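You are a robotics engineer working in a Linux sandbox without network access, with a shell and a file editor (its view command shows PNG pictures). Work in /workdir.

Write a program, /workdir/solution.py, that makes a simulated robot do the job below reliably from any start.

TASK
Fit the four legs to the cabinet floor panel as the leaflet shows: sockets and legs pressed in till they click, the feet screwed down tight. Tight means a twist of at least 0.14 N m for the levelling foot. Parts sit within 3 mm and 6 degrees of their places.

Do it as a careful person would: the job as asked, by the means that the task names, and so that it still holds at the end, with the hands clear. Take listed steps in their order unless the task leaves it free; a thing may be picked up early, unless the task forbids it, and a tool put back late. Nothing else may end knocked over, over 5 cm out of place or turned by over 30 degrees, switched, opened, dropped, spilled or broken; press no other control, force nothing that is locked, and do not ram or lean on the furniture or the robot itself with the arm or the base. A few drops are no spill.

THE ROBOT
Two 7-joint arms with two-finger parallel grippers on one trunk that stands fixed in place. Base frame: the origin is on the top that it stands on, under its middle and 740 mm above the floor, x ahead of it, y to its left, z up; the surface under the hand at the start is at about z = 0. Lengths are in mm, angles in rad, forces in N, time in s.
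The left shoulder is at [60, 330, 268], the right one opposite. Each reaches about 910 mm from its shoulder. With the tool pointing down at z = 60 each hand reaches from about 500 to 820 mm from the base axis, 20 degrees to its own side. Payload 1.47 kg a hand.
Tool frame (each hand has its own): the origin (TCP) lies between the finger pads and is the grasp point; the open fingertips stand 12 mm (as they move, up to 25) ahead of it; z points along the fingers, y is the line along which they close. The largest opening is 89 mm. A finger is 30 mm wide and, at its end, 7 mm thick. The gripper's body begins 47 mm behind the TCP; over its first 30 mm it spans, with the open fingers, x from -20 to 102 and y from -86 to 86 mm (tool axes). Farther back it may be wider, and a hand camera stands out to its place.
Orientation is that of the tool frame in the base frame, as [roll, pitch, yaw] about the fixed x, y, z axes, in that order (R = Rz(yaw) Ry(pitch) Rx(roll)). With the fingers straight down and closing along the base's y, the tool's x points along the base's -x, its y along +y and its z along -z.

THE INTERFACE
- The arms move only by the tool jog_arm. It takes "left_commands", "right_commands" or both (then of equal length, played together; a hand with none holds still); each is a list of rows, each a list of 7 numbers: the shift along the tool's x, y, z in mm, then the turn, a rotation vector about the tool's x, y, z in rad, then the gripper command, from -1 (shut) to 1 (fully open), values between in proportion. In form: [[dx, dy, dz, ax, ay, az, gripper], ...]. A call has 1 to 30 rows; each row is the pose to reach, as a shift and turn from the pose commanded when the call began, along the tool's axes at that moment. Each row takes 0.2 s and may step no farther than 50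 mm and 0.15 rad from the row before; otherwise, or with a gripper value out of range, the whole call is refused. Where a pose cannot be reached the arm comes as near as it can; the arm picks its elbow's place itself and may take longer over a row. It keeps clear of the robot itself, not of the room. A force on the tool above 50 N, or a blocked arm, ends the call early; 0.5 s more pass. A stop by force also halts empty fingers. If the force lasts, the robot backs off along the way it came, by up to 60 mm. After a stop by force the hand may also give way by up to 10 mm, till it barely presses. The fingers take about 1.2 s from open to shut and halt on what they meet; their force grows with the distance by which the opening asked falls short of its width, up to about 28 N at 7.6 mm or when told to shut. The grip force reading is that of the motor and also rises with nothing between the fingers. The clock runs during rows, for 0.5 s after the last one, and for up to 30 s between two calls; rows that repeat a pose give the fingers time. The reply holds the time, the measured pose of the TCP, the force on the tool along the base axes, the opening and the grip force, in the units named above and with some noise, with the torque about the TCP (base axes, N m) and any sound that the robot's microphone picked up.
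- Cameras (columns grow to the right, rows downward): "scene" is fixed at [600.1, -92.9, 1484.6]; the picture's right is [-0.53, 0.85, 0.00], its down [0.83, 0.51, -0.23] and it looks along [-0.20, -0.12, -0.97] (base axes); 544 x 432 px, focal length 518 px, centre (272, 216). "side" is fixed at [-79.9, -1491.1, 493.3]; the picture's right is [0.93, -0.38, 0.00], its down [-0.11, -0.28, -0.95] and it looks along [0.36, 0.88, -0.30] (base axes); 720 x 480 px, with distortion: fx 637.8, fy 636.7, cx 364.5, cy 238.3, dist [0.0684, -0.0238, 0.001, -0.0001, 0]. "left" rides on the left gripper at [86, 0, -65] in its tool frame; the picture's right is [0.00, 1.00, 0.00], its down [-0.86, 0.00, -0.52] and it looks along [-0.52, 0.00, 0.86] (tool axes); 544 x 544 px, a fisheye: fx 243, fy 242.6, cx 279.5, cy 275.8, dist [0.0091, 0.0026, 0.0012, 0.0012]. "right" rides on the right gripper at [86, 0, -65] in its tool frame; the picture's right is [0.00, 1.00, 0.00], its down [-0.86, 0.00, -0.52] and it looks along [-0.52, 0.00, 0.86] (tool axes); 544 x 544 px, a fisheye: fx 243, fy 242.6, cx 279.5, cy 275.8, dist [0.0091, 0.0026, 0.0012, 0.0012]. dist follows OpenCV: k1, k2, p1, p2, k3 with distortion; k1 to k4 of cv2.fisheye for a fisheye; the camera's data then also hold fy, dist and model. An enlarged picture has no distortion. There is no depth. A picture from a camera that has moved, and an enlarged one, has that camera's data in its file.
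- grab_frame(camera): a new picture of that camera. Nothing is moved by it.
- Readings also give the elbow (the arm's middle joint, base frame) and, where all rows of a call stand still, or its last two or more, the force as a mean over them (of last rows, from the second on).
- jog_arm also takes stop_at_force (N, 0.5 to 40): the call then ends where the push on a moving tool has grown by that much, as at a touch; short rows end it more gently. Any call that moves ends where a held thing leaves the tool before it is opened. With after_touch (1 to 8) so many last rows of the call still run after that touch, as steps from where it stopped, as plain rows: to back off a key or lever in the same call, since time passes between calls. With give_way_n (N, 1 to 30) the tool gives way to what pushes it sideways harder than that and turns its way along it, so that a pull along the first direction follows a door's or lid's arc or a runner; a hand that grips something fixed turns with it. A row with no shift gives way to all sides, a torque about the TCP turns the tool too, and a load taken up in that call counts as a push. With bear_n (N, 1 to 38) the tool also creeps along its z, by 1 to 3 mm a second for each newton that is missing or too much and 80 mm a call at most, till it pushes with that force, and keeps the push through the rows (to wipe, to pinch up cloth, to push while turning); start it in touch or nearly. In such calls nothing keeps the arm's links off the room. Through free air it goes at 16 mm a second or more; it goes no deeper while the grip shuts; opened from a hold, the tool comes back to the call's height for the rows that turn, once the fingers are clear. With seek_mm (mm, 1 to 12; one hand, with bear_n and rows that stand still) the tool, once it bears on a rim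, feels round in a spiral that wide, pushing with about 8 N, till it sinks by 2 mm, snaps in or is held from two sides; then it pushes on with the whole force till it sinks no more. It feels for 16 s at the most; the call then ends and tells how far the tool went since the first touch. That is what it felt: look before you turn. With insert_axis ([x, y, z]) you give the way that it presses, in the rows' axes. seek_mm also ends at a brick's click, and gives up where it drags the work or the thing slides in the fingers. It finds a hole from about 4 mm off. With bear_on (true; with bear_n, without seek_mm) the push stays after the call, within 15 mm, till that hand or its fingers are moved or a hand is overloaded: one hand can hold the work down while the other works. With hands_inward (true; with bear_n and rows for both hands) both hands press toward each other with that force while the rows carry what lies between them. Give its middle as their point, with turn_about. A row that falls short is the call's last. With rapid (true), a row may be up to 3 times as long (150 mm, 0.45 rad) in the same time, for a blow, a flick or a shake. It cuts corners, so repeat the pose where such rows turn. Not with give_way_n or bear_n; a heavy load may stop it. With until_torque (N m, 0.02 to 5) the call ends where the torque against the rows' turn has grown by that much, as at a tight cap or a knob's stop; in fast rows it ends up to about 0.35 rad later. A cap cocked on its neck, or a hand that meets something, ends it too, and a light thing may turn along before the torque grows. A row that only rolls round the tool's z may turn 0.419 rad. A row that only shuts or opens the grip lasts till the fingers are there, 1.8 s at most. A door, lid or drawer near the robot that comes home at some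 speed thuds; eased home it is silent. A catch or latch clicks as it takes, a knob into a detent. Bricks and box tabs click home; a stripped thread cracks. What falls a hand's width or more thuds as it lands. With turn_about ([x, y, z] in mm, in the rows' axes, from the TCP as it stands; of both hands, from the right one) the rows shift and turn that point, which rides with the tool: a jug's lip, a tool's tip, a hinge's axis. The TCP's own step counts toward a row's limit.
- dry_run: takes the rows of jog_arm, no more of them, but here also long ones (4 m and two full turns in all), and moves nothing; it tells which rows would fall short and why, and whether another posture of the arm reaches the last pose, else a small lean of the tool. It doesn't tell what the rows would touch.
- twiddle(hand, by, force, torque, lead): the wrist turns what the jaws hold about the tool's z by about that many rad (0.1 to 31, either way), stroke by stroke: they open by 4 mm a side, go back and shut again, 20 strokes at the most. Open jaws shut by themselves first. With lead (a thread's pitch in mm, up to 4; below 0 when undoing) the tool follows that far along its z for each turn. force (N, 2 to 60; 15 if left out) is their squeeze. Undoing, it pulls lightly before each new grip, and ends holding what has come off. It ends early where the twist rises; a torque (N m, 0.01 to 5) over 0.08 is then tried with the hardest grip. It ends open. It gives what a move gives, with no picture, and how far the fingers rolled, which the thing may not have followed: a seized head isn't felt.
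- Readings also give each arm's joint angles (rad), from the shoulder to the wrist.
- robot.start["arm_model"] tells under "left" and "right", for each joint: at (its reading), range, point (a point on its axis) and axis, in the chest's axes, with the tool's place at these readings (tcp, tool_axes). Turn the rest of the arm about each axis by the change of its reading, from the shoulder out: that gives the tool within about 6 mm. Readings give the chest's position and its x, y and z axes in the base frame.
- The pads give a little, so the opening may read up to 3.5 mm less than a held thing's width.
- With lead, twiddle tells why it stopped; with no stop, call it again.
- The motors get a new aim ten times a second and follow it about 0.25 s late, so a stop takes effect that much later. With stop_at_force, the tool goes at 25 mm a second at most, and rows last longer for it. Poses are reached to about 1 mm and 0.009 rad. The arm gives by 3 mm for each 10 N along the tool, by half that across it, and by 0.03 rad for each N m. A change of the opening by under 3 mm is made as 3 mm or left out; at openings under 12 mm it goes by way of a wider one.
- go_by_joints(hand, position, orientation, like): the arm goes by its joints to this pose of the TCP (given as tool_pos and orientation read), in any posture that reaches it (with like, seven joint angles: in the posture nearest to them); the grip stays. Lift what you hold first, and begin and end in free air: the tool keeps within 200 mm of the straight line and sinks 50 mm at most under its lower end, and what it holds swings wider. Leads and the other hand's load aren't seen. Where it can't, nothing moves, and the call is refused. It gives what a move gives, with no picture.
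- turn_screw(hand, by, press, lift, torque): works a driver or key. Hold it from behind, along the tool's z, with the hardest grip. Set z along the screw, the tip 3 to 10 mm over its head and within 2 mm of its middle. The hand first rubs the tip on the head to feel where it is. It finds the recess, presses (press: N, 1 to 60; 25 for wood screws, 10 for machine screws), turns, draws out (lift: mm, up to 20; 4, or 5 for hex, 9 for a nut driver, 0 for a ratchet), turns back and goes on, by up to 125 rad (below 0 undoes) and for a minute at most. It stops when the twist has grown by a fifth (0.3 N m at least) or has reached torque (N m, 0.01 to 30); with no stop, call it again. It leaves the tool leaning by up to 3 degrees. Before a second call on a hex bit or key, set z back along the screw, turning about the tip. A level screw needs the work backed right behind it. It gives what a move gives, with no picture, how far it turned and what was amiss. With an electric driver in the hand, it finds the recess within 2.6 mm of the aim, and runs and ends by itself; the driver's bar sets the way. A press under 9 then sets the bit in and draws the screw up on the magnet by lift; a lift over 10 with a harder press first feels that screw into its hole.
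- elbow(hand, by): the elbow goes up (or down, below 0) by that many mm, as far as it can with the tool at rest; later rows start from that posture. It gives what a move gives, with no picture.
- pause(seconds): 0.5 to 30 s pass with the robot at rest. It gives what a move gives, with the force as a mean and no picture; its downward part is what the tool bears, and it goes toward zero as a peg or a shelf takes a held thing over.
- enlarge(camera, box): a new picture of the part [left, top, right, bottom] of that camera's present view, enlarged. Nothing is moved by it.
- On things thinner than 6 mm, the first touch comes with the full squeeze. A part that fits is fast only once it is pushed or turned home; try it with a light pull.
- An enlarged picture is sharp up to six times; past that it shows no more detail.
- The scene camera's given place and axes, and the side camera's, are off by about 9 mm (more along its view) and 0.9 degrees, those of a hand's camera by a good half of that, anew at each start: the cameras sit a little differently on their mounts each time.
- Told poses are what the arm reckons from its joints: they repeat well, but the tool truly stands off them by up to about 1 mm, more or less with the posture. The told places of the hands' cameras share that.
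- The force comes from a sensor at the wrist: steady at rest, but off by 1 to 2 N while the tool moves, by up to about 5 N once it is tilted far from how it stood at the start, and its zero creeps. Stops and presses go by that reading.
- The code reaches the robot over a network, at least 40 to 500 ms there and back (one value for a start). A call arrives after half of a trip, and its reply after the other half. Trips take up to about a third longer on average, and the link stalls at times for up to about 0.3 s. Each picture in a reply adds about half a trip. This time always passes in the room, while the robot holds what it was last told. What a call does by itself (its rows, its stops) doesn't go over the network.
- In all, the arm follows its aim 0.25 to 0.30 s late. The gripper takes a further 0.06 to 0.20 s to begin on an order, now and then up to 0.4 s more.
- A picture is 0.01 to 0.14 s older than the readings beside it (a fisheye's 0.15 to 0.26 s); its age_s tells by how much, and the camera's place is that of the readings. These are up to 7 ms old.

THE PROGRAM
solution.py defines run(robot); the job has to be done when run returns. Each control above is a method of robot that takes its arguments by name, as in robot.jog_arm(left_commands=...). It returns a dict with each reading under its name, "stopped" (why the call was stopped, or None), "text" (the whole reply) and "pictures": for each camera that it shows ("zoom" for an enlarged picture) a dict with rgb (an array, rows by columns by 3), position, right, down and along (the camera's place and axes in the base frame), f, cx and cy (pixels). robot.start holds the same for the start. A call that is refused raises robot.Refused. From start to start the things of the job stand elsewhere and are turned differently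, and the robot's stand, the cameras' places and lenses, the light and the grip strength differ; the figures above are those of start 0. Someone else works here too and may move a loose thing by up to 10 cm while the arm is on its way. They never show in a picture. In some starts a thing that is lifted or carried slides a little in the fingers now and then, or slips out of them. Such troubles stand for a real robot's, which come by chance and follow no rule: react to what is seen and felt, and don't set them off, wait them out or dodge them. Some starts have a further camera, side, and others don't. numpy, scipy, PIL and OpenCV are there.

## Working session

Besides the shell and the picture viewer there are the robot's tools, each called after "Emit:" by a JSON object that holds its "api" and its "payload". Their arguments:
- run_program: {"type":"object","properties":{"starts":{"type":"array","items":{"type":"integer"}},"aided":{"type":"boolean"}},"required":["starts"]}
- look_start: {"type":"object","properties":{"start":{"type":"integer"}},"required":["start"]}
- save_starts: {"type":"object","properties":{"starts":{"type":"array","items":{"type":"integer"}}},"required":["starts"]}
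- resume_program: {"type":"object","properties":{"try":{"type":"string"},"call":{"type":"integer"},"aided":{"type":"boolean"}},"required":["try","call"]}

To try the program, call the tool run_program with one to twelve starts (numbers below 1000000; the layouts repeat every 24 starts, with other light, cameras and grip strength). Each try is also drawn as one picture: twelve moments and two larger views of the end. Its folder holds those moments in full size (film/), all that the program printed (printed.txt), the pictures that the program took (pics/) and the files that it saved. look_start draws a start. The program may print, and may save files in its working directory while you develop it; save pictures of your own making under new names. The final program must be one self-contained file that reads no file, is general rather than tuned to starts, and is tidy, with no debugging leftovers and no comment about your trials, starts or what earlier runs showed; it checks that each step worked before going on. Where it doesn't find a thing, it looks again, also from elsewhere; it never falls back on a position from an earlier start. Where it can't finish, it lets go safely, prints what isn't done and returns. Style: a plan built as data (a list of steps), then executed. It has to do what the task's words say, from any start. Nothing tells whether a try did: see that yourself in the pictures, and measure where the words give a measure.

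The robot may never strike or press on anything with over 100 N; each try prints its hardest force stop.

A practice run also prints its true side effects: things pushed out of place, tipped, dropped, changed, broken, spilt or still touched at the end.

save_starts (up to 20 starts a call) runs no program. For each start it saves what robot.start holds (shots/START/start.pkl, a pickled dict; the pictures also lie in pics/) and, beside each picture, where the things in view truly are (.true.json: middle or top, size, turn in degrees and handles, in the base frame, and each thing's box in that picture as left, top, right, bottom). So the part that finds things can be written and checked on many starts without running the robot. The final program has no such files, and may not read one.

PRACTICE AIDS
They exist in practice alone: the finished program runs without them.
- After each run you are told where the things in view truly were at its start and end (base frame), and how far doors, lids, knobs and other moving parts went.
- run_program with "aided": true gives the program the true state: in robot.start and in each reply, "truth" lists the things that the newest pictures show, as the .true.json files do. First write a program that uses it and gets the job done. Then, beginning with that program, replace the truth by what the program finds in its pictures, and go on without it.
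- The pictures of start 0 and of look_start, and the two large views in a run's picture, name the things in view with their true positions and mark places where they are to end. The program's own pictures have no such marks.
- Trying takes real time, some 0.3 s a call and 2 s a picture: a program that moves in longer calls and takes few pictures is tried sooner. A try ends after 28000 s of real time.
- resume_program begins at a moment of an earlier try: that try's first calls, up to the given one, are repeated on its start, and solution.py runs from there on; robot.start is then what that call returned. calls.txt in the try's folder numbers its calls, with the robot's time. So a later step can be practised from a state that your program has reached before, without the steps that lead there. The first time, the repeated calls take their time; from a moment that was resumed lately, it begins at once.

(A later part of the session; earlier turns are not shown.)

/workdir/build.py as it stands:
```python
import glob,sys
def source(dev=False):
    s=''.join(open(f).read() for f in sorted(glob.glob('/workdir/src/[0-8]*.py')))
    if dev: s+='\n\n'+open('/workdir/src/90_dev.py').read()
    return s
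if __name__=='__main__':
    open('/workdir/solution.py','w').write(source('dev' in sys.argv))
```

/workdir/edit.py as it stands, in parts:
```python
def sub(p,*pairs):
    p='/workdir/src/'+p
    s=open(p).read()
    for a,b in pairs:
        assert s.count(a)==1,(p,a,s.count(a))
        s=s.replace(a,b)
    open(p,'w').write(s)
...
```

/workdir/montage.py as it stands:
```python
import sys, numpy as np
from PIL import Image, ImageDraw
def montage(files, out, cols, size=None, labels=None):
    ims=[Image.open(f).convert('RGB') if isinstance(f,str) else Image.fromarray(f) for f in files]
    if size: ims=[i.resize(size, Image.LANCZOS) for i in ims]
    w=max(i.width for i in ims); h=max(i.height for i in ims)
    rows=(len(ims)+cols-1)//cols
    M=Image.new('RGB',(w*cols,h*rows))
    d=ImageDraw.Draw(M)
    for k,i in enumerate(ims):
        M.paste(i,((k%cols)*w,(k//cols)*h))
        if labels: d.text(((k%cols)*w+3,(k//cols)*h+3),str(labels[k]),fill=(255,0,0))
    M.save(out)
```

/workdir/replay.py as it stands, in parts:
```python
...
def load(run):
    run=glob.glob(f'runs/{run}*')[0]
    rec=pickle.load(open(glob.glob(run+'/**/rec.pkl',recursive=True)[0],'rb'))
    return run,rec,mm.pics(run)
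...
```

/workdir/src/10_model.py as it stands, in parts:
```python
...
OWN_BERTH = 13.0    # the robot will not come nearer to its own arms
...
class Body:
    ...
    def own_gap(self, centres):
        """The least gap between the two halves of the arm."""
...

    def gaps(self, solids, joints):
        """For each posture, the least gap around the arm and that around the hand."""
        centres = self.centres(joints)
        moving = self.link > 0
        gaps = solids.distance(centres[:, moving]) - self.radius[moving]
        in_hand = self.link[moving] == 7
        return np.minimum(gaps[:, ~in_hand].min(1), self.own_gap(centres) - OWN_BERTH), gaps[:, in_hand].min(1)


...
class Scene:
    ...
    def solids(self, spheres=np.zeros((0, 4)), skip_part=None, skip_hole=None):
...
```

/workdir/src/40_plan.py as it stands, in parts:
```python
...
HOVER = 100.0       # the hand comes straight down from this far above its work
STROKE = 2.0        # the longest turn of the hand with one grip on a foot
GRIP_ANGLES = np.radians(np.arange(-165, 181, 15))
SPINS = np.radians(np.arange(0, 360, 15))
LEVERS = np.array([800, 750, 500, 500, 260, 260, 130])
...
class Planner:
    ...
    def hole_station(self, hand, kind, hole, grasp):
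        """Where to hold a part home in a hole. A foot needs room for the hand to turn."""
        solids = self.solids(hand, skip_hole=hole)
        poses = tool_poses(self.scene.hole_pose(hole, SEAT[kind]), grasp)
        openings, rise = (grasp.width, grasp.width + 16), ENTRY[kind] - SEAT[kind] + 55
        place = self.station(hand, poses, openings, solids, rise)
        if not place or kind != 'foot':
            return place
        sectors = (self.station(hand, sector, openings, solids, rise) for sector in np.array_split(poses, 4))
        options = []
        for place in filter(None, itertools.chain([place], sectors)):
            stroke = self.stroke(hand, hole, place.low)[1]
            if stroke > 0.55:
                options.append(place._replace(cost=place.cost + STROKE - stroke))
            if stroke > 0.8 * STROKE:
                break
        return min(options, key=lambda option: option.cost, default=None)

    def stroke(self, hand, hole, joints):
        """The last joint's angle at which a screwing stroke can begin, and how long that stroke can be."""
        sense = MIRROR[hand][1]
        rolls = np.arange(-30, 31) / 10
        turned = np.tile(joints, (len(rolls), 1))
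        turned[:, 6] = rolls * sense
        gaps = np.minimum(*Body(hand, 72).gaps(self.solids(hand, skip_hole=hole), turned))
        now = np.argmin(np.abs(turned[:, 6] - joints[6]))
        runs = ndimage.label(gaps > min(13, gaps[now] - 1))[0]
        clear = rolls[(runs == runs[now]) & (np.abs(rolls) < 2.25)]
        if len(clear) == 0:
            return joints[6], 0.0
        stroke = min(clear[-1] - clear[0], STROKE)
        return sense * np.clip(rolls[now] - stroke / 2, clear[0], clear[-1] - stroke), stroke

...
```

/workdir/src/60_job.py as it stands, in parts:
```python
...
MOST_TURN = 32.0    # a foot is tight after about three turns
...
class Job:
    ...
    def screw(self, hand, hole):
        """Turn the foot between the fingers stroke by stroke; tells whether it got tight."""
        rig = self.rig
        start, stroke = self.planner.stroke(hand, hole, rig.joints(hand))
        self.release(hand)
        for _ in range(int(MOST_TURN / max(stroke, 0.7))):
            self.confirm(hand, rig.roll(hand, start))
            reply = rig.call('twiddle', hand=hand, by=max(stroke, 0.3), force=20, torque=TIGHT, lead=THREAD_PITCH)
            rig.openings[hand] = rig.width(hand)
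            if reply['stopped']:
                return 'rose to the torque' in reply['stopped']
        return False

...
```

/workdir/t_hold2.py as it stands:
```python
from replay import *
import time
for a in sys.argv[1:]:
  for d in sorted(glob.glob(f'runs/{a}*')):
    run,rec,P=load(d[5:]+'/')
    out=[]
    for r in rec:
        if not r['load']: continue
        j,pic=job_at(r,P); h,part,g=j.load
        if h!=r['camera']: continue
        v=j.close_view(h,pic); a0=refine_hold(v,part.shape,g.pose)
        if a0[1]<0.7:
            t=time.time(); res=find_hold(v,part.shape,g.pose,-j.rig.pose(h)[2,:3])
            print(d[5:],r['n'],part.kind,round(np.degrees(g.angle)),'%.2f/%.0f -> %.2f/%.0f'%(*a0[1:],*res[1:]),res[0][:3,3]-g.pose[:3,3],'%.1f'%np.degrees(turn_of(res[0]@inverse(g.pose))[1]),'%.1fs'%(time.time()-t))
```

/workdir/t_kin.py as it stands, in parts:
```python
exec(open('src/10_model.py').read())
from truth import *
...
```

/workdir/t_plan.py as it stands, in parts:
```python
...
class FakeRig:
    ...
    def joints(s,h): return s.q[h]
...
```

```bash
cd /workdir && export OMP_NUM_THREADS=1 OPENBLAS_NUM_THREADS=1 && python3 - <<'E'
from edit import *
sub('10_model.py',
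("    def gaps(self, solids, joints):","    def gaps(self, solids, joints, berth=OWN_BERTH):"),
("self.own_gap(centres) - OWN_BERTH)","self.own_gap(centres) - berth)"))
sub('40_plan.py',
("gaps(self.solids(hand, skip_hole=hole), turned))","gaps(self.solids(hand, skip_hole=hole), turned, berth=-5))"),
("            if stroke > 0.55:","            if stroke >= SHORT_STROKE:"),
("STROKE = 2.0        # the longest turn of the hand with one grip on a foot\n","STROKE = 2.0        # the longest turn of the hand with one grip on a foot\nSHORT_STROKE = 0.38\n"),
("options.append(place._replace(cost=place.cost + STROKE - stroke))","options.append(place._replace(cost=place.cost + STROKE - stroke + 2 * (stroke < 0.55)))"),
("        if len(clear) == 0:\n            return joints[6], 0.0\n","        if len(clear) == 0:\n            return joints[6], 0.0\n"))
sub('60_job.py',
("        start, stroke = self.planner.stroke(hand, hole, rig.joints(hand))\n","        start, stroke = self.planner.stroke(hand, hole, rig.joints(hand))\n        stroke = max(stroke, SHORT_STROKE)\n"),
("int(MOST_TURN / max(stroke, 0.7))","int(MOST_TURN / stroke)"),
("by=max(stroke, 0.3)","by=stroke"))
E
sed -i "s#run=glob.glob(f'runs/{run}\*')\[0\]#run=f'runs/{run}' if os.path.isdir(f'runs/{run}') else glob.glob(f'runs/{run}*')[0]#" replay.py; sed -i "s#load(d\[5:\]+'/')#load(d[5:])#" t_hold2.py
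(python3 t_plan.py 15 21 22 8 > p1.txt &) ; python3 t_hold2.py 021; cat p1.txt
```

```text
021_start10 35 leg 75 0.67/32 -> 0.67/32 [ 0.37  0.38 -1.82] -0.3 0.2s
021_start10 41 leg -45 0.70/40 -> 0.70/40 [-0.75  0.35  0.81] -0.9 0.1s
021_start10 50 foot 0 0.36/16 -> 0.36/16 [1.2  0.1  2.19] 4.5 0.1s
021_start10 53 foot 0 0.70/33 -> 0.70/33 [ 0.64  0.03 -0.29] 1.6 0.1s
021_start11 28 socket 0 0.69/22 -> 0.69/22 [-0.83  0.02 -0.22] -0.4 0.1s
021_start11 34 leg -60 0.62/36 -> 0.62/36 [-0.1   0.05  0.52] -0.4 0.2s
021_start11 39 leg -45 0.67/40 -> 0.67/40 [-0.3   0.45  0.41] -1.1 0.2s
021_start11 42 leg -60 0.68/40 -> 0.68/40 [-1.52  0.07  0.74] -0.8 0.2s
021_start14 37 leg -45 0.68/40 -> 0.68/40 [-0.86 -0.09  0.87] -1.0 0.2s
021_start14 43 foot 0 0.69/32 -> 0.69/32 [ 0.66 -0.01  0.29] 1.7 0.1s
021_start16 43 leg -45 0.66/39 -> 0.66/39 [ 0.2  -0.31  0.35] -0.3 0.2s
021_start16 52 foot 0 0.66/28 -> 0.66/28 [-0.    0.03 -0.15] 1.6 0.2s
021_start17 22 socket -15 0.00/0 -> 0.94/45 [ 3.79 -0.07 15.18] 0.0 0.1s
021_start17 23 socket -15 0.00/0 -> 0.92/45 [ 4.87 -0.22 14.78] 1.6 0.1s
021_start17 24 socket -15 0.00/0 -> 0.94/45 [ 3.76 -0.15 15.09] -0.1 0.1s
021_start17 42 leg -60 0.49/28 -> 0.49/28 [ 0.11  0.12 -0.04] 1.2 0.1s
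021_start17 45 leg -45 0.54/32 -> 0.54/32 [-1.63  0.04  1.83] -1.3 0.2s
021_start17 48 leg 75 0.68/31 -> 0.68/31 [0.75 0.13 0.54] 0.9 0.1s
021_start18 35 leg -45 0.67/36 -> 0.67/36 [-1.39  0.47  1.3 ] -0.8 0.1s
021_start19 38 leg -45 0.65/38 -> 0.65/38 [-0.77  0.29  0.41] -0.9 0.2s
021_start21 29 socket 0 0.69/22 -> 0.69/22 [-0.05  0.2  -0.69] -0.4 0.1s
021_start22 40 leg -60 0.59/35 -> 0.59/35 [-0.63  0.79  0.29] -0.1 0.1s
021_start23 34 leg -45 0.61/36 -> 0.61/36 [-0.87 -0.05  0.85] -0.4 0.2s
021_start23 37 leg -60 0.68/41 -> 0.68/41 [0.04 1.08 1.41] -1.8 0.2s
021_start23 47 foot 0 0.65/28 -> 0.65/28 [0.57 0.03 0.28] 1.8 0.1s
021_start23 53 foot 0 0.61/28 -> 0.61/28 [-0.59  0.45 -0.2 ] 0.7 0.1s
021_start8 33 leg -45 0.69/28 -> 0.69/28 [-0.77  0.11  0.23] -0.6 0.1s
021_start8 42 leg -60 0.65/35 -> 0.65/35 [-0.28  0.44  0.2 ] -0.8 0.1s
021_start8 51 foot 0 0.23/11 -> 0.23/11 [ 1.87 -0.09  2.01] 1.3 0.1s
021_start9 25 socket 0 0.65/21 -> 0.65/21 [-0.91  0.19  0.95] 0.3 0.1s
021_start9 37 leg -45 0.61/36 -> 0.61/36 [-2.25  0.28  0.81] -2.0 0.1s
021_start9 40 leg -60 0.65/38 -> 0.65/38 [-0.    0.23  0.78] -1.2 0.1s
15 [327, 341, 448] 8s 69 78/75 [0.0, -1.7] sL0(1.1) sL-45(3.6) sR0(1.4) sR0(1.0) lL-45(1.4) lR-60(1.7) lR-45(1.2) lR105*(2.6) lR-45(1.2) fL0(0.9) fR0(5.2) fR0(1.2) fR45*(2.0) fR0(0.7)
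```

```bash
cd /workdir && cat src/30_parts.py; cat t_hold.py; cat mm.py
```

```text
# ----------------------------------------------------------- the loose parts

SIGHT = 680.0       # parts are looked for up to this far from a hand camera
Fit = namedtuple('Fit', 'score area part')


class PartFinder:
    """Explains the patches of one hand-camera view that are neither wood nor panel."""

    def __init__(self, view, scene):
        self.view, self.scene = view, scene
        pixels = np.stack(np.meshgrid(*(np.arange(0.5, size, 2) for size in view.size[::-1])), -1)
        self.places = cv2.resize(view.ground(pixels, PANEL[2]).astype(np.float32), view.size[::-1])
        on_panel = scene.inset(scene.panel, PANEL, self.places) > 3
        on_bench = scene.inset(scene.bench, BENCH, self.places) > 35
        self.range = length(self.places - view.pose[:3, 3])
        dark = view.grey < 0.42 * view.level
        bluish = (view.tint < -0.085) & (view.grey < 1.05 * view.level)
        neutral = (view.tint < WOOD_TINT / 2) & (view.grey < 1.1 * view.level)
        white = cv2.dilate(view.grey * (on_panel & view.clear), np.ones((81, 81), np.uint8))
        patch = np.where(on_panel, dark | bluish | (view.grey < 0.5 * white), neutral | (dark & (view.tint * view.grey < 0.11 * view.level)))
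        corners = np.array(list(itertools.product(*((-size / 2 - 3, size / 2 + 3) for size in PANEL[:2]), (0, PANEL[2]))))
        panel_side = view.hull(apply(scene.panel, corners)) & ~on_panel
        doubtful = (panel_side | ~on_bench) & ~(bluish & on_bench) & (view.grey > 0.25 * view.level)
        self.known = view.clear & ~doubtful & (self.range < SIGHT + 150)
        self.patch = cv2.morphologyEx((patch & self.known).astype(np.uint8), cv2.MORPH_OPEN, disc(1)) > 0
        self.yellow = (view.tint > 1.0) & (view.rgb[..., 1] > 0.6 * view.rgb[..., RED]) & self.known & on_bench
        self.yellow &= view.rgb[..., RED] > 0.7 * view.level
        for hole in range(len(HOLES)):
            self.explain(scene.stack(hole) or ((PANEL[2] - 1, PANEL[2], HOLE_RADIUS + 2),), scene.hole_pose(hole))

    def cover(self, shape, pose):
        return fill(np.zeros(self.view.size, np.uint8), silhouette(self.view, shape, self.view.to_camera @ pose))

    def explain(self, shape, pose):
        self.known &= cv2.dilate(self.cover(shape, pose), disc(2)) == 0

    def shares(self, part):
        """How much of a part's image is in plain view, how much of that is patch, and how much around it."""
        cover = self.cover(part.shape, part.pose)
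        x, y, width, height = cv2.boundingRect(cover)
        margin = max(2, min(width, height) // 7)
        window = np.s_[max(y - 2 * margin, 0):y + height + 2 * margin, max(x - 2 * margin, 0):x + width + 2 * margin]
        cover, known, patch = cover[window], self.known[window], self.patch[window]
        inside = (cv2.erode(cover, disc(1)) > 0) & known
        around = (cv2.dilate(cover, disc(margin + 1)) > cv2.dilate(cover, disc(1))) & known
        if inside.sum() < 40:
            return 0, 0, 1, inside, window
        whole = cv2.contourArea(cv2.convexHull(np.concatenate(
            silhouette(self.view, part.shape, self.view.to_camera @ part.pose))))
        return (cover & known).sum() / whole, patch[inside].mean(), patch[around].sum() / (around.sum() + 1), inside, window

    def refine(self, kind, rest, xy, yaw):
        """Fit one guess to the edges and judge it."""
        view, shape = self.view, SHAPES[kind]
        floor = self.scene.floor((*xy, 0))
        start = resting_pose(kind, rest, (0, 0), yaw, floor)
        distance = length((*xy, floor) - view.pose[:3, 3])
        scale = view.focal[0] / distance
        values, support, hits = fit_edges(
            [view], lambda view, relative: part_outline(view, shape, relative),
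            lambda view, values: view.to_camera @ flat_pose(*(xy + values[:2]), values[2]) @ start,
            (15, 15, 0.3 if abs(start[2, 2]) < 0.99 else 1e-6), [round(2 + size * scale) for size in (7, 5, 3, 2, 0)])
        part = Part(kind, rest, flat_pose(*(xy + values[:2]), values[2]) @ start, distance)
        shown, filled, spill, inside, window = self.shares(part)
        if shown < 0.45 or filled < 0.7 or hits < 12 or self.yellow[window][inside].mean() > 0.01:
            return Fit(0, 0, part)
        brightness = np.percentile(view.grey[window][inside], 75) / view.level
        wrong_colour = max(0.58 - brightness, 0) if kind == 'foot' else max(brightness - 0.55, 0)
        score = support * min(filled + 0.1, 1) - 0.5 * spill - 3 * wrong_colour - 0.06 * (rest > 0)
        part.distance = distance / min(shown + 0.15, 1) ** 2 / np.clip(score + 0.4, 0.5, 1)
        return Fit(score, inside.sum(), part)

    def guesses(self, seed, rests):
        """For each kind of rest, the place and heading near a pixel that best cover the patch."""
        view = self.view
        reach = int(min(115 * view.focal[0] / self.range[seed[1], seed[0]], 220)) + 4
        zoom = min(36 / reach, 1)
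        size = round(2 * reach * zoom)
        warp = np.array([[zoom, 0, (reach - seed[0]) * zoom], [0, zoom, (reach - seed[1]) * zoom]])
        evidence = cv2.warpAffine(self.known * (2 * self.patch.astype(np.float32) - 1), warp, (size, size))
        floor = self.scene.floor(self.places[seed[1], seed[0]])
        found = []
        for kind, rest in rests:
            options = []
            standing = abs(np.sin(RESTS[kind][rest])) > 0.99
            for yaw in [0] if standing else np.arange(19) * 2 * np.pi / 19:
                middle = Part(kind, rest, resting_pose(kind, rest, (0, 0), yaw, floor)).middle
                pose = resting_pose(kind, rest, view.ground(seed, middle[2])[:2], yaw, floor)
                polygons = [(polygon - seed + reach) * zoom
                            for polygon in silhouette(view, SHAPES[kind], view.to_camera @ pose)]
                cover = fill(np.zeros((size, size), np.uint8), polygons)
                x, y, width, height = cv2.boundingRect(cover)
                if min(width, height) < 2:
                    continue
                cover = cover[y:y + height, x:x + width].astype(np.float32)
                gain = cv2.matchTemplate(evidence, cover, cv2.TM_CCORR)
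                # The seed has to stay inside the part.
                rows, columns = size // 2 - np.array(np.nonzero(cover))
                valid = (rows >= 0) & (columns >= 0) & (rows < gain.shape[0]) & (columns < gain.shape[1])
                if valid.any():
                    rows, columns = rows[valid], columns[valid]
                    best = np.argmax(gain[rows, columns])
                    pixel = seed + np.array([columns[best] - x, rows[best] - y]) / zoom
                    options.append((gain[rows[best], columns[best]], yaw, view.ground(pixel, middle[2])[:2]))
            if options:
                gain, yaw, xy = max(options, key=lambda option: option[0])
                found += [(gain, kind, rest, xy, yaw + flip) for flip in ([0] if standing else [0, np.pi])]
        most = max((guess[0] for guess in found), default=0)
        return [guess[1:] for guess in found if guess[0] > 0.5 * most]

    def identify(self, seed):
        fits = [self.refine(*guess) for guess in self.guesses(seed, [(kind, 0) for kind in RESTS])]
        if max((fit.score for fit in fits), default=0) < 0.75:
            unusual = [(kind, rest) for kind in RESTS for rest in range(1, len(RESTS[kind]))]
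            fits += [self.refine(*guess) for guess in self.guesses(seed, unusual)]
        largest = max((fit.area for fit in fits), default=0)
        rated = sorted(((fit.score + 0.3 * fit.area / largest, fit.part) for fit in fits if fit.score > 0.3),
                       key=lambda option: -option[0])
        if not rated:
            return None
        rating, part = rated[0]
        rival = max((score for score, other in rated
                     if other.kind != part.kind or other.pose[:3, 2] @ part.pose[:3, 2] < 0.8), default=0)
        part.distance /= min(0.5 + 5 * (rating - rival), 1)
        return part

    def search(self, sight):
        """The parts in view, and the places of patches that no part explains."""
        parts, doubts = [], []
        tried = self.range > sight
        for _ in range(20):
            thickness = cv2.distanceTransform((self.patch & self.known).astype(np.uint8), cv2.DIST_L2, 3)
            thickness *= (thickness > 2.5) * ~tried * self.range / self.view.focal[0]
            seed = np.array(cv2.minMaxLoc(thickness)[3])
            if thickness.max() < 10:
                break
            part = self.identify(seed)
            if part:
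                parts.append(part)
                self.explain(part.shape, part.pose)
            else:
                doubts.append(self.places[seed[1], seed[0]])
                tried |= length(self.places - doubts[-1]) < 35
        return parts, doubts

    def is_gone(self, part):
        shown, filled = self.shares(part)[:2]
        return shown > 0.5 and filled < 0.4

    def clutter(self):
        """Places of the black and yellow things that are no part of the job."""
        count, _, stats, centres = cv2.connectedComponentsWithStats(self.yellow.astype(np.uint8))
        return [self.view.ground(centres[i], 45)[:2] for i in range(1, count) if stats[i, cv2.CC_STAT_AREA] > 15]


from replay import *
run,rec,P=load(sys.argv[1]); ims=[]
for n in sys.argv[2:]:
    r=[x for x in rec if x['n']==int(n)][0]
    j,pic=job_at(r,P); h,part,g=j.load
    v=j.close_view(h,pic); tool=v.to_camera@v.told@inverse(CAMERA)
    im=cv2.resize(pic['rgb'],None,fx=2,fy=2,interpolation=cv2.INTER_CUBIC); im=(255*(im/255)**0.6).astype(np.uint8)
    m=cv2.resize(v.clear.astype(np.uint8),None,fx=2,fy=2)==0; im[m,2]=np.minimum(im[m,2].astype(int)+50,255)
    res=refine_hold(v,part.shape,g.pose); print(n,res[1:],res[0][:3,3]-g.pose[:3,3])
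    for pose,col in ((g.pose,(255,0,0)),(res[0],(0,255,0))):
        o=part_outline(v,part.shape,tool@pose)
        for p in v.image_of(apply(tool@pose,o.points)): cv2.circle(im,tuple(np.round(p*2+.5).astype(int)),1,col,-1)
    ims.append(im[380:960,300:820])
Image.fromarray(np.hstack(ims)).save('m2.png')
import sys,glob,os
from montage import montage
from PIL import Image
import numpy as np
def pics(run): return sorted((f for f in glob.glob(f'{run}/pics/*.png') if not os.path.basename(f).startswith('000')),key=lambda f:int(os.path.basename(f).split('_')[0]))
if __name__=='__main__':
    os.path.exists('m1.png') and os.remove('m1.png')
    P=pics(glob.glob(f'runs/{sys.argv[1]}*')[0])
    montage([P[int(n)-1] for n in sys.argv[2:]],'m1.png',min(3,len(sys.argv)-2),labels=sys.argv[2:])
```

```bash
cd /workdir && export OMP_NUM_THREADS=1 OPENBLAS_NUM_THREADS=1 && cat p1.txt; python3 t_hold.py 021_start8 51; cp m2.png m3.png; python3 t_hold.py 021_start10 50; python3 -c "
from PIL import Image; import numpy as np
Image.fromarray(np.hstack([np.array(Image.open(f)) for f in ('m3.png','m2.png')])).save('m2.png')"; python3 build.py dev
```

```text
15 [327, 341, 448] 8s 69 78/75 [0.0, -1.7] sL0(1.1) sL-45(3.6) sR0(1.4) sR0(1.0) lL-45(1.4) lR-60(1.7) lR-45(1.2) lR105*(2.6) lR-45(1.2) fL0(0.9) fR0(5.2) fR0(1.2) fR45*(2.0) fR0(0.7)
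21 [313, 315, 320] 6s 50 55/53 [-0.5, -1.5] sR0(1.2) sR0(1.0) sR-15(1.6) sR-15(1.6) lR-45(1.3) lR-60(1.3) lL135*(4.7) lR-60(1.7) lR-45(1.2) fR0(0.7) fL0(0.7) fL0(0.7) fR0(1.5)
51 (np.float64(0.23173839164909935), np.float64(10.89170440750767)) [ 1.87 -0.09  2.01]
50 (np.float64(0.3574232058138516), np.float64(16.441467467437175)) [1.2  0.1  2.19]
```

View /workdir/m2.png

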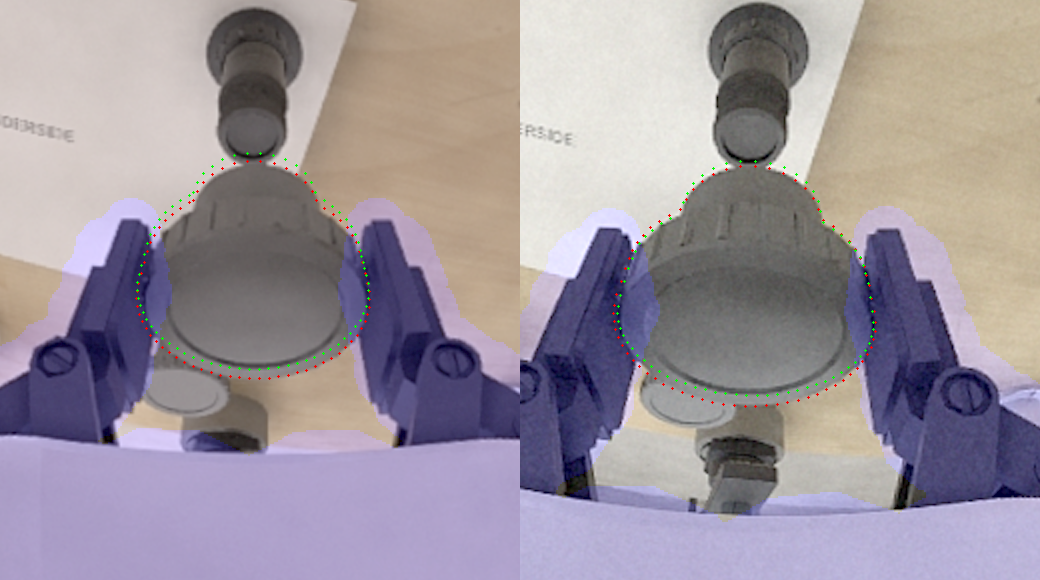

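Emit:
{"api": "run_program", "payload": {"starts": [45,46,39,32,35,36,37,27,44,24,41,40], "aided": true}}

```text
start 45: the program ran to its end; ended at 1016 s after 443 calls; force stops 0; side effects: none; picture: runs/022_start45/film.png
truly, at the start (base frame, mm): cabinet floor panel middle [361.0, -255.0, 9.0], turned -91.0 degrees; corner socket middle [257.0, 118.0, 22.0], turned -47.0 degrees; threaded leg middle [107.0, 207.0, 16.0], turned 32.0 degrees; levelling foot middle [357.0, 31.0, 20.0], turned 99.0 degrees; corner socket middle [150.0, -699.0, 22.0], turned -149.0 degrees; threaded leg middle [380.0, -750.0, 16.0], turned -86.0 degrees; levelling foot middle [459.0, -543.0, 20.0], turned -13.0 degrees; corner socket middle [104.0, -52.0, 22.0], turned -115.0 degrees; threaded leg middle [430.0, 151.0, 16.0], turned 108.0 degrees; levelling foot middle [612.0, 58.0, 20.0], turned -171.0 degrees; corner socket middle [248.0, -544.0, 22.0], turned 94.0 degrees; threaded leg middle [445.0, -630.0, 16.0], turned -162.0 degrees; levelling foot middle [131.0, -593.0, 20.0], turned -85.0 degrees
truly, at the end (base frame, mm): cabinet floor panel middle [362.0, -255.0, 9.0], turned -91.0 degrees; corner socket middle [450.0, -82.0, 28.0], turned -104.0 degrees; threaded leg middle [280.0, -78.0, 76.0], turned 73.0 degrees; levelling foot middle [280.0, -78.0, 121.0], turned 97.0 degrees; corner socket middle [443.0, -432.0, 28.0], turned -63.0 degrees; threaded leg middle [273.0, -428.0, 76.0], turned -21.0 degrees; levelling foot middle [443.0, -432.0, 121.0], turned 44.0 degrees; corner socket middle [280.0, -78.0, 28.0], turned -148.0 degrees; threaded leg middle [450.0, -82.0, 76.0], turned 63.0 degrees; levelling foot middle [450.0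, -82.0, 121.0], turned 149.0 degrees; corner socket middle [273.0, -428.0, 28.0], turned 149.0 degrees; threaded leg middle [443.0, -432.0, 76.0], turned -52.0 degrees; levelling foot middle [273.0, -428.0, 121.0], turned -43.0 degrees
#183 press in leg 1: the leg has to be taken in another way

start 46: the program ran to its end; ended at 1115 s after 478 calls; force stops 0; side effects: none; picture: runs/022_start46/film.png
truly, at the start (base frame, mm): cabinet floor panel middle [439.0, 123.0, 9.0], turned 88.0 degrees; corner socket middle [865.0, 13.0, 22.0], turned -37.0 degrees; threaded leg middle [624.0, -133.0, 16.0], turned -126.0 degrees; levelling foot middle [663.0, 39.0, 20.0], turned 32.0 degrees; corner socket middle [-118.0, 13.0, 22.0], turned 178.0 degrees; threaded leg middle [172.0, 279.0, 16.0], turned -176.0 degrees; levelling foot middle [232.0, -109.0, 20.0], turned -14.0 degrees; corner socket middle [645.0, 172.0, 22.0], turned 147.0 degrees; threaded leg middle [884.0, -90.0, 16.0], turned 93.0 degrees; levelling foot middle [738.0, -202.0, 20.0], turned -133.0 degrees; corner socket middle [71.0, 145.0, 22.0], turned 78.0 degrees; threaded leg middle [163.0, -171.0, 16.0], turned -90.0 degrees; levelling foot middle [130.0, -16.0, 20.0], turned -3.0 degrees; leaflet middle [413.0, -333.0, 133.0], turned 178.0 degrees; carpenter pencil middle [899.0, -387.0, 4.0], turned 166.0 degrees
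truly, at the end (base frame, mm): cabinet floor panel middle [439.0, 123.0, 9.0], turned 88.0 degrees; corner socket middle [517.0, -55.0, 28.0], turned 33.0 degrees; threaded leg middle [347.0, -48.0, 76.0], turned 65.0 degrees; levelling foot middle [531.0, 295.0, 121.0], turned 43.0 degrees; corner socket middle [361.0, 302.0, 28.0], turned 69.0 degrees; threaded leg middle [517.0, -55.0, 76.0], turned 107.0 degrees; levelling foot middle [347.0, -48.0, 121.0], turned 10.0 degrees; corner socket middle [531.0, 295.0, 28.0], turned 155.0 degrees; threaded leg middle [531.0, 295.0, 76.0], turned 23.0 degrees; levelling foot middle [517.0, -55.0, 121.0], turned -102.0 degrees; corner socket middle [347.0, -48.0, 28.0], turned 102.0 degrees; threaded leg middle [361.0, 302.0, 76.0], turned 6.0 degrees; levelling foot middle [361.0, 302.0, 121.0], turned -14.0 degrees; leaflet middle [413.0, -333.0, 133.0], turned 178.0 degrees; carpenter pencil middle [899.0, -387.0, 4.0], turned 166.0 degrees
#167 press in leg 1: the leg has to be taken in another way

start 39: the program ran to its end; ended at 1570 s after 504 calls; force stops 0; side effects: none; picture: runs/022_start39/film.png
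truly, at the start (base frame, mm): cabinet floor panel middle [371.0, -337.0, 9.0], turned 38.0 degrees; corner socket middle [209.0, -113.0, 22.0], turned -137.0 degrees; threaded leg middle [289.0, -34.0, 16.0], turned -95.0 degrees; levelling foot middle [60.0, 87.0, 20.0], turned 140.0 degrees; corner socket middle [599.0, -535.0, 22.0], turned -9.0 degrees; threaded leg middle [763.0, -515.0, 16.0], turned -42.0 degrees; levelling foot middle [672.0, -604.0, 20.0], turned 65.0 degrees; corner socket middle [7.0, -208.0, 22.0], turned -4.0 degrees; threaded leg middle [173.0, 181.0, 16.0], turned 1.0 degrees; levelling foot middle [163.0, 3.0, 20.0], turned -51.0 degrees; corner socket middle [642.0, -441.0, 22.0], turned -75.0 degrees; threaded leg middle [486.0, -549.0, 16.0], turned -49.0 degrees; levelling foot middle [906.0, -319.0, 20.0], turned -142.0 degrees; leaflet middle [539.0, 20.0, 133.0], turned -48.0 degrees
truly, at the end (base frame, mm): cabinet floor panel middle [371.0, -337.0, 9.0], turned 38.0 degrees; corner socket middle [456.0, -162.0, 28.0], turned -120.0 degrees; threaded leg middle [286.0, -512.0, 76.0], turned 113.0 degrees; levelling foot middle [181.0, -379.0, 121.0], turned 95.0 degrees; corner socket middle [286.0, -512.0, 28.0], turned -37.0 degrees; threaded leg middle [561.0, -295.0, 76.0], turned -69.0 degrees; levelling foot middle [286.0, -512.0, 121.0], turned 54.0 degrees; corner socket middle [181.0, -379.0, 28.0], turned -16.0 degrees; threaded leg middle [181.0, -379.0, 76.0], turned 15.0 degrees; levelling foot middle [456.0, -162.0, 121.0], turned -70.0 degrees; corner socket middle [561.0, -295.0, 28.0], turned -55.0 degrees; threaded leg middle [456.0, -162.0, 76.0], turned -38.0 degrees; levelling foot middle [561.0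, -295.0, 121.0], turned -61.0 degrees; leaflet middle [539.0, 20.0, 133.0], turned -48.0 degrees
#175 press in leg 1: the hand met something on its way to the leg
#271 press in leg 4: the leg has to be taken in another way
#389 screw down foot 2: the foot in hole 2 is not fast
#462 screw down foot 4: the foot has to be taken in another way

start 32: the program ran to its end; ended at 1068 s after 421 calls; force stops 1, the hardest at 50 N; side effects: none; picture: runs/022_start32/film.png
truly, at the start (base frame, mm): cabinet floor panel middle [340.0, 250.0, 9.0], turned -90.0 degrees; corner socket middle [370.0, 624.0, 22.0], turned 47.0 degrees; threaded leg middle [262.0, 666.0, 16.0], turned 98.0 degrees; levelling foot middle [159.0, 438.0, 20.0], turned -5.0 degrees; corner socket middle [221.0, -35.0, 22.0], turned 160.0 degrees; threaded leg middle [378.0, -68.0, 16.0], turned -122.0 degrees; levelling foot middle [68.0, 183.0, 20.0], turned -150.0 degrees; corner socket middle [266.0, 544.0, 22.0], turned -169.0 degrees; threaded leg middle [509.0, 586.0, 16.0], turned 29.0 degrees; levelling foot middle [505.0, 748.0, 20.0], turned -95.0 degrees; corner socket middle [159.0, -133.0, 22.0], turned -103.0 degrees; threaded leg middle [109.0, -23.0, 16.0], turned 68.0 degrees; levelling foot middle [248.0, -269.0, 20.0], turned 126.0 degrees; leaflet middle [641.0, 145.0, 133.0], turned -89.0 degrees
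truly, at the end (base frame, mm): cabinet floor panel middle [340.0, 251.0, 9.0], turned -90.0 degrees; corner socket middle [424.0, 426.0, 28.0], turned 14.0 degrees; threaded leg middle [254.0, 425.0, 76.0], turned 22.0 degrees; levelling foot middle [254.0, 425.0, 121.0], turned -160.0 degrees; corner socket middle [255.0, 75.0, 28.0], turned 143.0 degrees; threaded leg middle [425.0, 76.0, 76.0], turned -101.0 degrees; levelling foot middle [255.0, 75.0, 121.0], turned 26.0 degrees; corner socket middle [254.0, 425.0, 28.0], turned 132.0 degrees; threaded leg middle [424.0, 426.0, 76.0], turned 10.0 degrees; levelling foot middle [424.0, 426.0, 121.0], turned -125.0 degrees; corner socket middle [425.0, 76.0, 28.0], turned -86.0 degrees; threaded leg middle [255.0, 75.0, 76.0], turned -53.0 degrees; levelling foot middle [425.0, 76.0, 121.0], turned 131.0 degrees

start 35: the program ran to its end; ended at 988 s after 423 calls; force stops 0; side effects: none; picture: runs/022_start35/film.png
truly, at the start (base frame, mm): cabinet floor panel middle [366.0, 71.0, 9.0], turned -89.0 degrees; corner socket middle [232.0, 361.0, 22.0], turned -58.0 degrees; threaded leg middle [166.0, 33.0, 16.0], turned -106.0 degrees; levelling foot middle [277.0, 470.0, 20.0], turned 22.0 degrees; corner socket middle [190.0, -336.0, 22.0], turned 157.0 degrees; threaded leg middle [286.0, -245.0, 16.0], turned -13.0 degrees; levelling foot middle [576.0, -283.0, 20.0], turned -174.0 degrees; corner socket middle [519.0, 377.0, 22.0], turned -105.0 degrees; threaded leg middle [345.0, 377.0, 16.0], turned -179.0 degrees; levelling foot middle [30.0, 186.0, 20.0], turned 113.0 degrees; corner socket middle [345.0, -459.0, 22.0], turned 30.0 degrees; threaded leg middle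 [490.0, -227.0, 16.0], turned -86.0 degrees; levelling foot middle [310.0, -324.0, 20.0], turned -177.0 degrees; leaflet middle [667.0, 5.0, 133.0], turned -99.0 degrees
truly, at the end (base frame, mm): cabinet floor panel middle [367.0, 72.0, 9.0], turned -90.0 degrees; corner socket middle [280.0, 246.0, 28.0], turned -122.0 degrees; threaded leg middle [280.0, 246.0, 76.0], turned -22.0 degrees; levelling foot middle [280.0, 246.0, 121.0], turned -26.0 degrees; corner socket middle [283.0, -104.0, 28.0], turned 81.0 degrees; threaded leg middle [283.0, -104.0, 76.0], turned 9.0 degrees; levelling foot middle [453.0, -102.0, 121.0], turned 98.0 degrees; corner socket middle [450.0, 248.0, 28.0], turned -110.0 degrees; threaded leg middle [450.0, 248.0, 76.0], turned 25.0 degrees; levelling foot middle [450.0, 248.0, 121.0], turned -85.0 degrees; corner socket middle [453.0, -102.0, 28.0], turned 62.0 degrees; threaded leg middle [453.0, -102.0, 76.0], turned 15.0 degrees; levelling foot middle [283.0, -104.0, 121.0], turned -138.0 degrees

start 36: the program ran to its end; ended at 1132 s after 432 calls; force stops 0; side effects: none; picture: runs/022_start36/film.png
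truly, at the start (base frame, mm): cabinet floor panel middle [389.0, -229.0, 9.0], turned -41.0 degrees; corner socket middle [85.0, -63.0, 22.0], turned 88.0 degrees; threaded leg middle [304.0, 85.0, 16.0], turned -140.0 degrees; levelling foot middle [151.0, 13.0, 20.0], turned 151.0 degrees; corner socket middle [792.0, -403.0, 22.0], turned -86.0 degrees; threaded leg middle [336.0, -545.0, 16.0], turned 3.0 degrees; levelling foot middle [748.0, -266.0, 20.0], turned 146.0 degrees; corner socket middle [110.0, 96.0, 22.0], turned -32.0 degrees; threaded leg middle [231.0, 123.0, 16.0], turned -131.0 degrees; levelling foot middle [15.0, -154.0, 20.0], turned -175.0 degrees; corner socket middle [560.0, -539.0, 22.0], turned 11.0 degrees; threaded leg middle [659.0, -454.0, 16.0], turned -40.0 degrees; levelling foot middle [744.0, -540.0, 20.0], turned 144.0 degrees; leaflet middle [620.0, 46.0, 133.0], turned -41.0 degrees
truly, at the end (base frame, mm): cabinet floor panel middle [388.0, -230.0, 9.0], turned -41.0 degrees; corner socket middle [200.0, -178.0, 28.0], turned 101.0 degrees; threaded leg middle [200.0, -178.0, 76.0], turned -21.0 degrees; levelling foot middle [200.0, -178.0, 121.0], turned 59.0 degrees; corner socket middle [575.0, -281.0, 28.0], turned 33.0 degrees; threaded leg middle [463.0, -409.0, 76.0], turned -32.0 degrees; levelling foot middle [575.0, -281.0, 121.0], turned 124.0 degrees; corner socket middle [312.0, -50.0, 28.0], turned -62.0 degrees; threaded leg middle [312.0, -50.0, 76.0], turned -18.0 degrees; levelling foot middle [312.0, -50.0, 121.0], turned 97.0 degrees; corner socket middle [463.0, -409.0, 28.0], turned 25.0 degrees; threaded leg middle [575.0, -281.0, 76.0], turned -71.0 degrees; levelling foot middle [463.0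, -409.0, 121.0], turned -122.0 degrees; carpenter pencil middle [345.0, 414.0, 4.0], turned -59.0 degrees
#312 screw down foot 2: the foot has to be taken in another way

start 37: the program ran to its end; ended at 1025 s after 447 calls; force stops 1, the hardest at 50 N; side effects: none; picture: runs/022_start37/film.png
truly, at the start (base frame, mm): cabinet floor panel middle [411.0, 396.0, 9.0], turned -35.0 degrees; corner socket middle [622.0, 612.0, 22.0], turned 66.0 degrees; threaded leg middle [748.0, 423.0, 16.0], turned -94.0 degrees; levelling foot middle [808.0, 308.0, 20.0], turned 48.0 degrees; corner socket middle [127.0, 202.0, 22.0], turned 150.0 degrees; threaded leg middle [299.0, 137.0, 16.0], turned -76.0 degrees; levelling foot middle [350.0, -198.0, 20.0], turned -10.0 degrees; corner socket middle [823.0, 522.0, 22.0], turned -72.0 degrees; threaded leg middle [637.0, 221.0, 16.0], turned 40.0 degrees; levelling foot middle [663.0, 487.0, 20.0], turned 59.0 degrees; corner socket middle [111.0, 76.0, 22.0], turned 31.0 degrees; threaded leg middle [260.0, -45.0, 16.0], turned 87.0 degrees; levelling foot middle [137.0, -55.0, 20.0], turned -135.0 degrees; leaflet middle [671.0, 28.0, 133.0], turned -142.0 degrees
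truly, at the end (base frame, mm): cabinet floor panel middle [413.0, 399.0, 9.0], turned -35.0 degrees; corner socket middle [319.0, 570.0, 28.0], turned 114.0 degrees; threaded leg middle [605.0, 367.0, 76.0], turned 63.0 degrees; levelling foot middle [319.0, 570.0, 121.0], turned -154.0 degrees; corner socket middle [221.0, 431.0, 28.0], turned 112.0 degrees; threaded leg middle [319.0, 570.0, 76.0], turned 34.0 degrees; levelling foot middle [506.0, 228.0, 121.0], turned 14.0 degrees; corner socket middle [605.0, 367.0, 28.0], turned 175.0 degrees; threaded leg middle [506.0, 228.0, 76.0], turned 32.0 degrees; levelling foot middle [605.0, 367.0, 121.0], turned 37.0 degrees; corner socket middle [506.0, 228.0, 28.0], turned 38.0 degrees; threaded leg middle [221.0, 431.0, 76.0], turned -58.0 degrees; levelling foot middle [221.0, 431.0, 121.0], turned -24.0 degrees; tape measure middle [338.0, -427.0, 17.0], turned -110.0 degrees
#312 screw down foot 2: the foot has to be taken in another way
#406 screw down foot 4: the foot has to be taken in another way

start 27: the program ran to its end; ended at 972 s after 405 calls; force stops 0; side effects: none; picture: runs/022_start27/film.png
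truly, at the start (base frame, mm): cabinet floor panel middle [386.0, -263.0, 9.0], turned -93.0 degrees; corner socket middle [315.0, 170.0, 22.0], turned -168.0 degrees; threaded leg middle [150.0, 8.0, 16.0], turned 81.0 degrees; levelling foot middle [403.0, 233.0, 20.0], turned 19.0 degrees; corner socket middle [114.0, -503.0, 22.0], turned -133.0 degrees; threaded leg middle [168.0, -692.0, 16.0], turned -123.0 degrees; levelling foot middle [461.0, -661.0, 20.0], turned -64.0 degrees; corner socket middle [176.0, 211.0, 22.0], turned -78.0 degrees; threaded leg middle [550.0, 101.0, 16.0], turned 58.0 degrees; levelling foot middle [316.0, 72.0, 20.0], turned -122.0 degrees; corner socket middle [271.0, -708.0, 22.0], turned -126.0 degrees; threaded leg middle [297.0, -536.0, 16.0], turned 176.0 degrees; levelling foot middle [459.0, -549.0, 20.0], turned -162.0 degrees; leaflet middle [657.0, -340.0, 133.0], turned -93.0 degrees
truly, at the end (base frame, mm): cabinet floor panel middle [386.0, -262.0, 9.0], turned -93.0 degrees; corner socket middle [311.0, -83.0, 28.0], turned -175.0 degrees; threaded leg middle [311.0, -83.0, 76.0], turned 52.0 degrees; levelling foot middle [311.0, -83.0, 121.0], turned -35.0 degrees; corner socket middle [292.0, -432.0, 28.0], turned -66.0 degrees; threaded leg middle [292.0, -432.0, 76.0], turned -48.0 degrees; levelling foot middle [292.0, -432.0, 121.0], turned -48.0 degrees; corner socket middle [481.0, -92.0, 28.0], turned -53.0 degrees; threaded leg middle [481.0, -92.0, 76.0], turned 35.0 degrees; levelling foot middle [481.0, -92.0, 121.0], turned -125.0 degrees; corner socket middle [461.0, -442.0, 28.0], turned -87.0 degrees; threaded leg middle [461.0, -442.0, 76.0], turned -77.0 degrees; levelling foot middle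 [461.0, -442.0, 121.0], turned 152.0 degrees

start 44: the program ran to its end; ended at 1013 s after 432 calls; force stops 0; side effects: none; picture: runs/022_start44/film.png
truly, at the start (base frame, mm): cabinet floor panel middle [409.0, 314.0, 9.0], turned 134.0 degrees; corner socket middle [614.0, 512.0, 22.0], turned -68.0 degrees; threaded leg middle [689.0, 342.0, 16.0], turned -127.0 degrees; levelling foot middle [500.0, 578.0, 20.0], turned -160.0 degrees; corner socket middle [90.0, -47.0, 22.0], turned 112.0 degrees; threaded leg middle [182.0, 78.0, 16.0], turned 32.0 degrees; levelling foot middle [405.0, -148.0, 20.0], turned 80.0 degrees; corner socket middle [584.0, 417.0, 22.0], turned -125.0 degrees; threaded leg middle [817.0, 411.0, 16.0], turned 123.0 degrees; levelling foot middle [721.0, 568.0, 20.0], turned 104.0 degrees; corner socket middle [59.0, 92.0, 22.0], turned -35.0 degrees; threaded leg middle [228.0, -76.0, 16.0], turned 64.0 degrees; levelling foot middle [374.0, -28.0, 20.0], turned -71.0 degrees; leaflet middle [693.0, 36.0, 133.0], turned -128.0 degrees
truly, at the end (base frame, mm): cabinet floor panel middle [378.0, 307.0, 9.0], turned 125.0 degrees; corner socket middle [347.0, 499.0, 28.0], turned -77.0 degrees; threaded leg middle [548.0, 212.0, 76.0], turned 38.0 degrees; levelling foot middle [347.0, 499.0, 121.0], turned 169.0 degrees; corner socket middle [409.0, 115.0, 28.0], turned 129.0 degrees; threaded leg middle [208.0, 401.0, 76.0], turned -51.0 degrees; levelling foot middle [409.0, 115.0, 121.0], turned 110.0 degrees; corner socket middle [548.0, 212.0, 28.0], turned -157.0 degrees; threaded leg middle [347.0, 499.0, 76.0], turned 18.0 degrees; levelling foot middle [548.0, 212.0, 121.0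], turned 53.0 degrees; corner socket middle [208.0, 401.0, 28.0], turned -92.0 degrees; threaded leg middle [409.0, 115.0, 76.0], turned -35.0 degrees; levelling foot middle [208.0, 401.0, 121.0], turned -53.0 degrees; tape measure middle [338.0, -427.0, 17.0], turned -110.0 degrees
#219 press in leg 3: a leg has slipped out of the left hand

start 24: the program ran to its end; ended at 900 s after 397 calls; force stops 0; side effects: none; picture: runs/022_start24/film.png
truly, at the start (base frame, mm): cabinet floor panel middle [300.0, -231.0, 9.0], turned -88.0 degrees; corner socket middle [192.0, 101.0, 22.0], turned -10.0 degrees; threaded leg middle [531.0, -22.0, 16.0], turned 112.0 degrees; levelling foot middle [598.0, 118.0, 20.0], turned -114.0 degrees; corner socket middle [357.0, -729.0, 22.0], turned -16.0 degrees; threaded leg middle [63.0, -476.0, 16.0], turned -128.0 degrees; levelling foot middle [246.0, -553.0, 20.0], turned 96.0 degrees; corner socket middle [429.0, 80.0, 22.0], turned -22.0 degrees; threaded leg middle [286.0, 223.0, 16.0], turned -102.0 degrees; levelling foot middle [470.0, 164.0, 20.0], turned -5.0 degrees; corner socket middle [568.0, -646.0, 22.0], turned 138.0 degrees; threaded leg middle [36.0, -587.0, 16.0], turned 146.0 degrees; levelling foot middle [516.0, -522.0, 20.0], turned -94.0 degrees; leaflet middle [692.0, -237.0, 133.0], turned -86.0 degrees
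truly, at the end (base frame, mm): cabinet floor panel middle [300.0, -232.0, 9.0], turned -88.0 degrees; corner socket middle [207.0, -61.0, 28.0], turned -39.0 degrees; threaded leg middle [377.0, -53.0, 76.0], turned 20.0 degrees; levelling foot middle [377.0, -53.0, 121.0], turned -129.0 degrees; corner socket middle [223.0, -410.0, 28.0], turned -44.0 degrees; threaded leg middle [223.0, -410.0, 76.0], turned -32.0 degrees; levelling foot middle [223.0, -410.0, 121.0], turned 113.0 degrees; corner socket middle [377.0, -53.0, 28.0], turned -38.0 degrees; threaded leg middle [207.0, -61.0, 76.0], turned 55.0 degrees; levelling foot middle [207.0, -61.0, 121.0], turned -80.0 degrees; corner socket middle [393.0, -403.0, 28.0], turned 154.0 degrees; threaded leg middle [393.0, -403.0, 76.0], turned -19.0 degrees; levelling foot middle [393.0, -403.0, 121.0], turned -78.0 degrees

start 41: the program ran to its end; ended at 1562 s after 827 calls; force stops 0; side effects: none; picture: runs/022_start41/film.png
truly, at the start (base frame, mm): cabinet floor panel middle [356.0, 95.0, 9.0], turned -90.0 degrees; corner socket middle [267.0, 441.0, 22.0], turned 11.0 degrees; threaded leg middle [609.0, 533.0, 16.0], turned 35.0 degrees; levelling foot middle [437.0, 411.0, 20.0], turned -107.0 degrees; corner socket middle [163.0, -234.0, 22.0], turned -96.0 degrees; threaded leg middle [504.0, -318.0, 16.0], turned -74.0 degrees; levelling foot middle [107.0, -41.0, 20.0], turned 137.0 degrees; corner socket middle [239.0, 527.0, 22.0], turned -175.0 degrees; threaded leg middle [424.0, 505.0, 16.0], turned 18.0 degrees; levelling foot middle [252.0, 610.0, 20.0], turned -166.0 degrees; corner socket middle [324.0, -433.0, 22.0], turned 159.0 degrees; threaded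 leg middle [307.0, -229.0, 16.0], turned 90.0 degrees; levelling foot middle [402.0, -276.0, 20.0], turned -164.0 degrees; leaflet middle [642.0, 199.0, 133.0], turned -101.0 degrees
truly, at the end (base frame, mm): cabinet floor panel middle [354.0, 94.0, 9.0], turned -90.0 degrees; corner socket middle [269.0, 269.0, 28.0], turned -19.0 degrees; threaded leg middle [439.0, 270.0, 76.0], turned 60.0 degrees; levelling foot middle [439.0, -80.0, 121.0], turned -159.0 degrees; corner socket middle [269.0, -81.0, 28.0], turned -124.0 degrees; threaded leg middle [439.0, -80.0, 76.0], turned -131.0 degrees; levelling foot middle [269.0, -81.0, 121.0], turned 39.0 degrees; corner socket middle [439.0, 270.0, 28.0], turned 113.0 degrees; threaded leg middle [269.0, 269.0, 76.0], turned -44.0 degrees; levelling foot middle [269.0, 269.0, 121.0], turned 112.0 degrees; corner socket middle [439.0, -80.0, 28.0], turned -95.0 degrees; threaded leg middle [269.0, -81.0, 76.0], turned -43.0 degrees; levelling foot middle [157.0, -365.0, 24.0], turned -14.0 degrees
#204 press in leg 3: a leg has slipped out of the right hand
#356 screw down foot 3: a foot has slipped out of the left hand
#369 screw down foot 3: the socket has to be taken in another way
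#525 screw down foot 4: no foot is to be seen
#533 screw down foot 4: no foot is to be seen
#591 screw down foot 4: no foot is to be seen
#608 screw down foot 4: no foot is to be seen
#636 screw down foot 4: the socket has to be taken in another way
#678 screw down foot 4: no foot is to be seen
#741 screw down foot 4: no foot is to be seen
#752 screw down foot 4: no foot is to be seen
#780 screw down foot 4: the socket has to be taken in another way
#826 screw down foot 4: no foot is to be seen
#827 Not done: screw down foot 4; take the hands away

start 40: the program ran to its end; ended at 1158 s after 463 calls; force stops 0; side effects: none; picture: runs/022_start40/film.png
truly, at the start (base frame, mm): cabinet floor panel middle [366.0, -249.0, 9.0], turned -90.0 degrees; corner socket middle [235.0, 111.0, 22.0], turned -122.0 degrees; threaded leg middle [384.0, 246.0, 16.0], turned 26.0 degrees; levelling foot middle [436.0, 59.0, 20.0], turned -115.0 degrees; corner socket middle [226.0, -535.0, 22.0], turned 149.0 degrees; threaded leg middle [350.0, -601.0, 16.0], turned -30.0 degrees; levelling foot middle [250.0, -721.0, 20.0], turned -102.0 degrees; corner socket middle [324.0, 104.0, 22.0], turned -79.0 degrees; threaded leg middle [146.0, -12.0, 16.0], turned 39.0 degrees; levelling foot middle [565.0, 185.0, 20.0], turned 128.0 degrees; corner socket middle [244.0, -628.0, 22.0], turned -101.0 degrees; threaded leg middle [553.0, -603.0, 16.0], turned 167.0 degrees; levelling foot middle [105.0, -650.0, 20.0], turned 62.0 degrees; leaflet middle [624.0, -163.0, 133.0], turned -89.0 degrees
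truly, at the end (base frame, mm): cabinet floor panel middle [366.0, -250.0, 9.0], turned -90.0 degrees; corner socket middle [281.0, -75.0, 28.0], turned -162.0 degrees; threaded leg middle [451.0, -75.0, 76.0], turned -124.0 degrees; levelling foot middle [451.0, -75.0, 121.0], turned -116.0 degrees; corner socket middle [281.0, -425.0, 28.0], turned 175.0 degrees; threaded leg middle [281.0, -425.0, 76.0], turned -41.0 degrees; levelling foot middle [281.0, -425.0, 121.0], turned -65.0 degrees; corner socket middle [451.0, -75.0, 28.0], turned -109.0 degrees; threaded leg middle [281.0, -75.0, 76.0], turned 6.0 degrees; levelling foot middle [281.0, -75.0, 121.0], turned 15.0 degrees; corner socket middle [451.0, -425.0, 28.0], turned -70.0 degrees; threaded leg middle [451.0, -425.0, 76.0], turned -97.0 degrees; levelling foot middle [451.0, -425.0, 121.0], turned -102.0 degrees
#291 screw down foot 2: the fingers did not close on the foot
#307 screw down foot 2: a foot has slipped out of the right hand
#368 screw down foot 3: the foot has to be taken in another way
```

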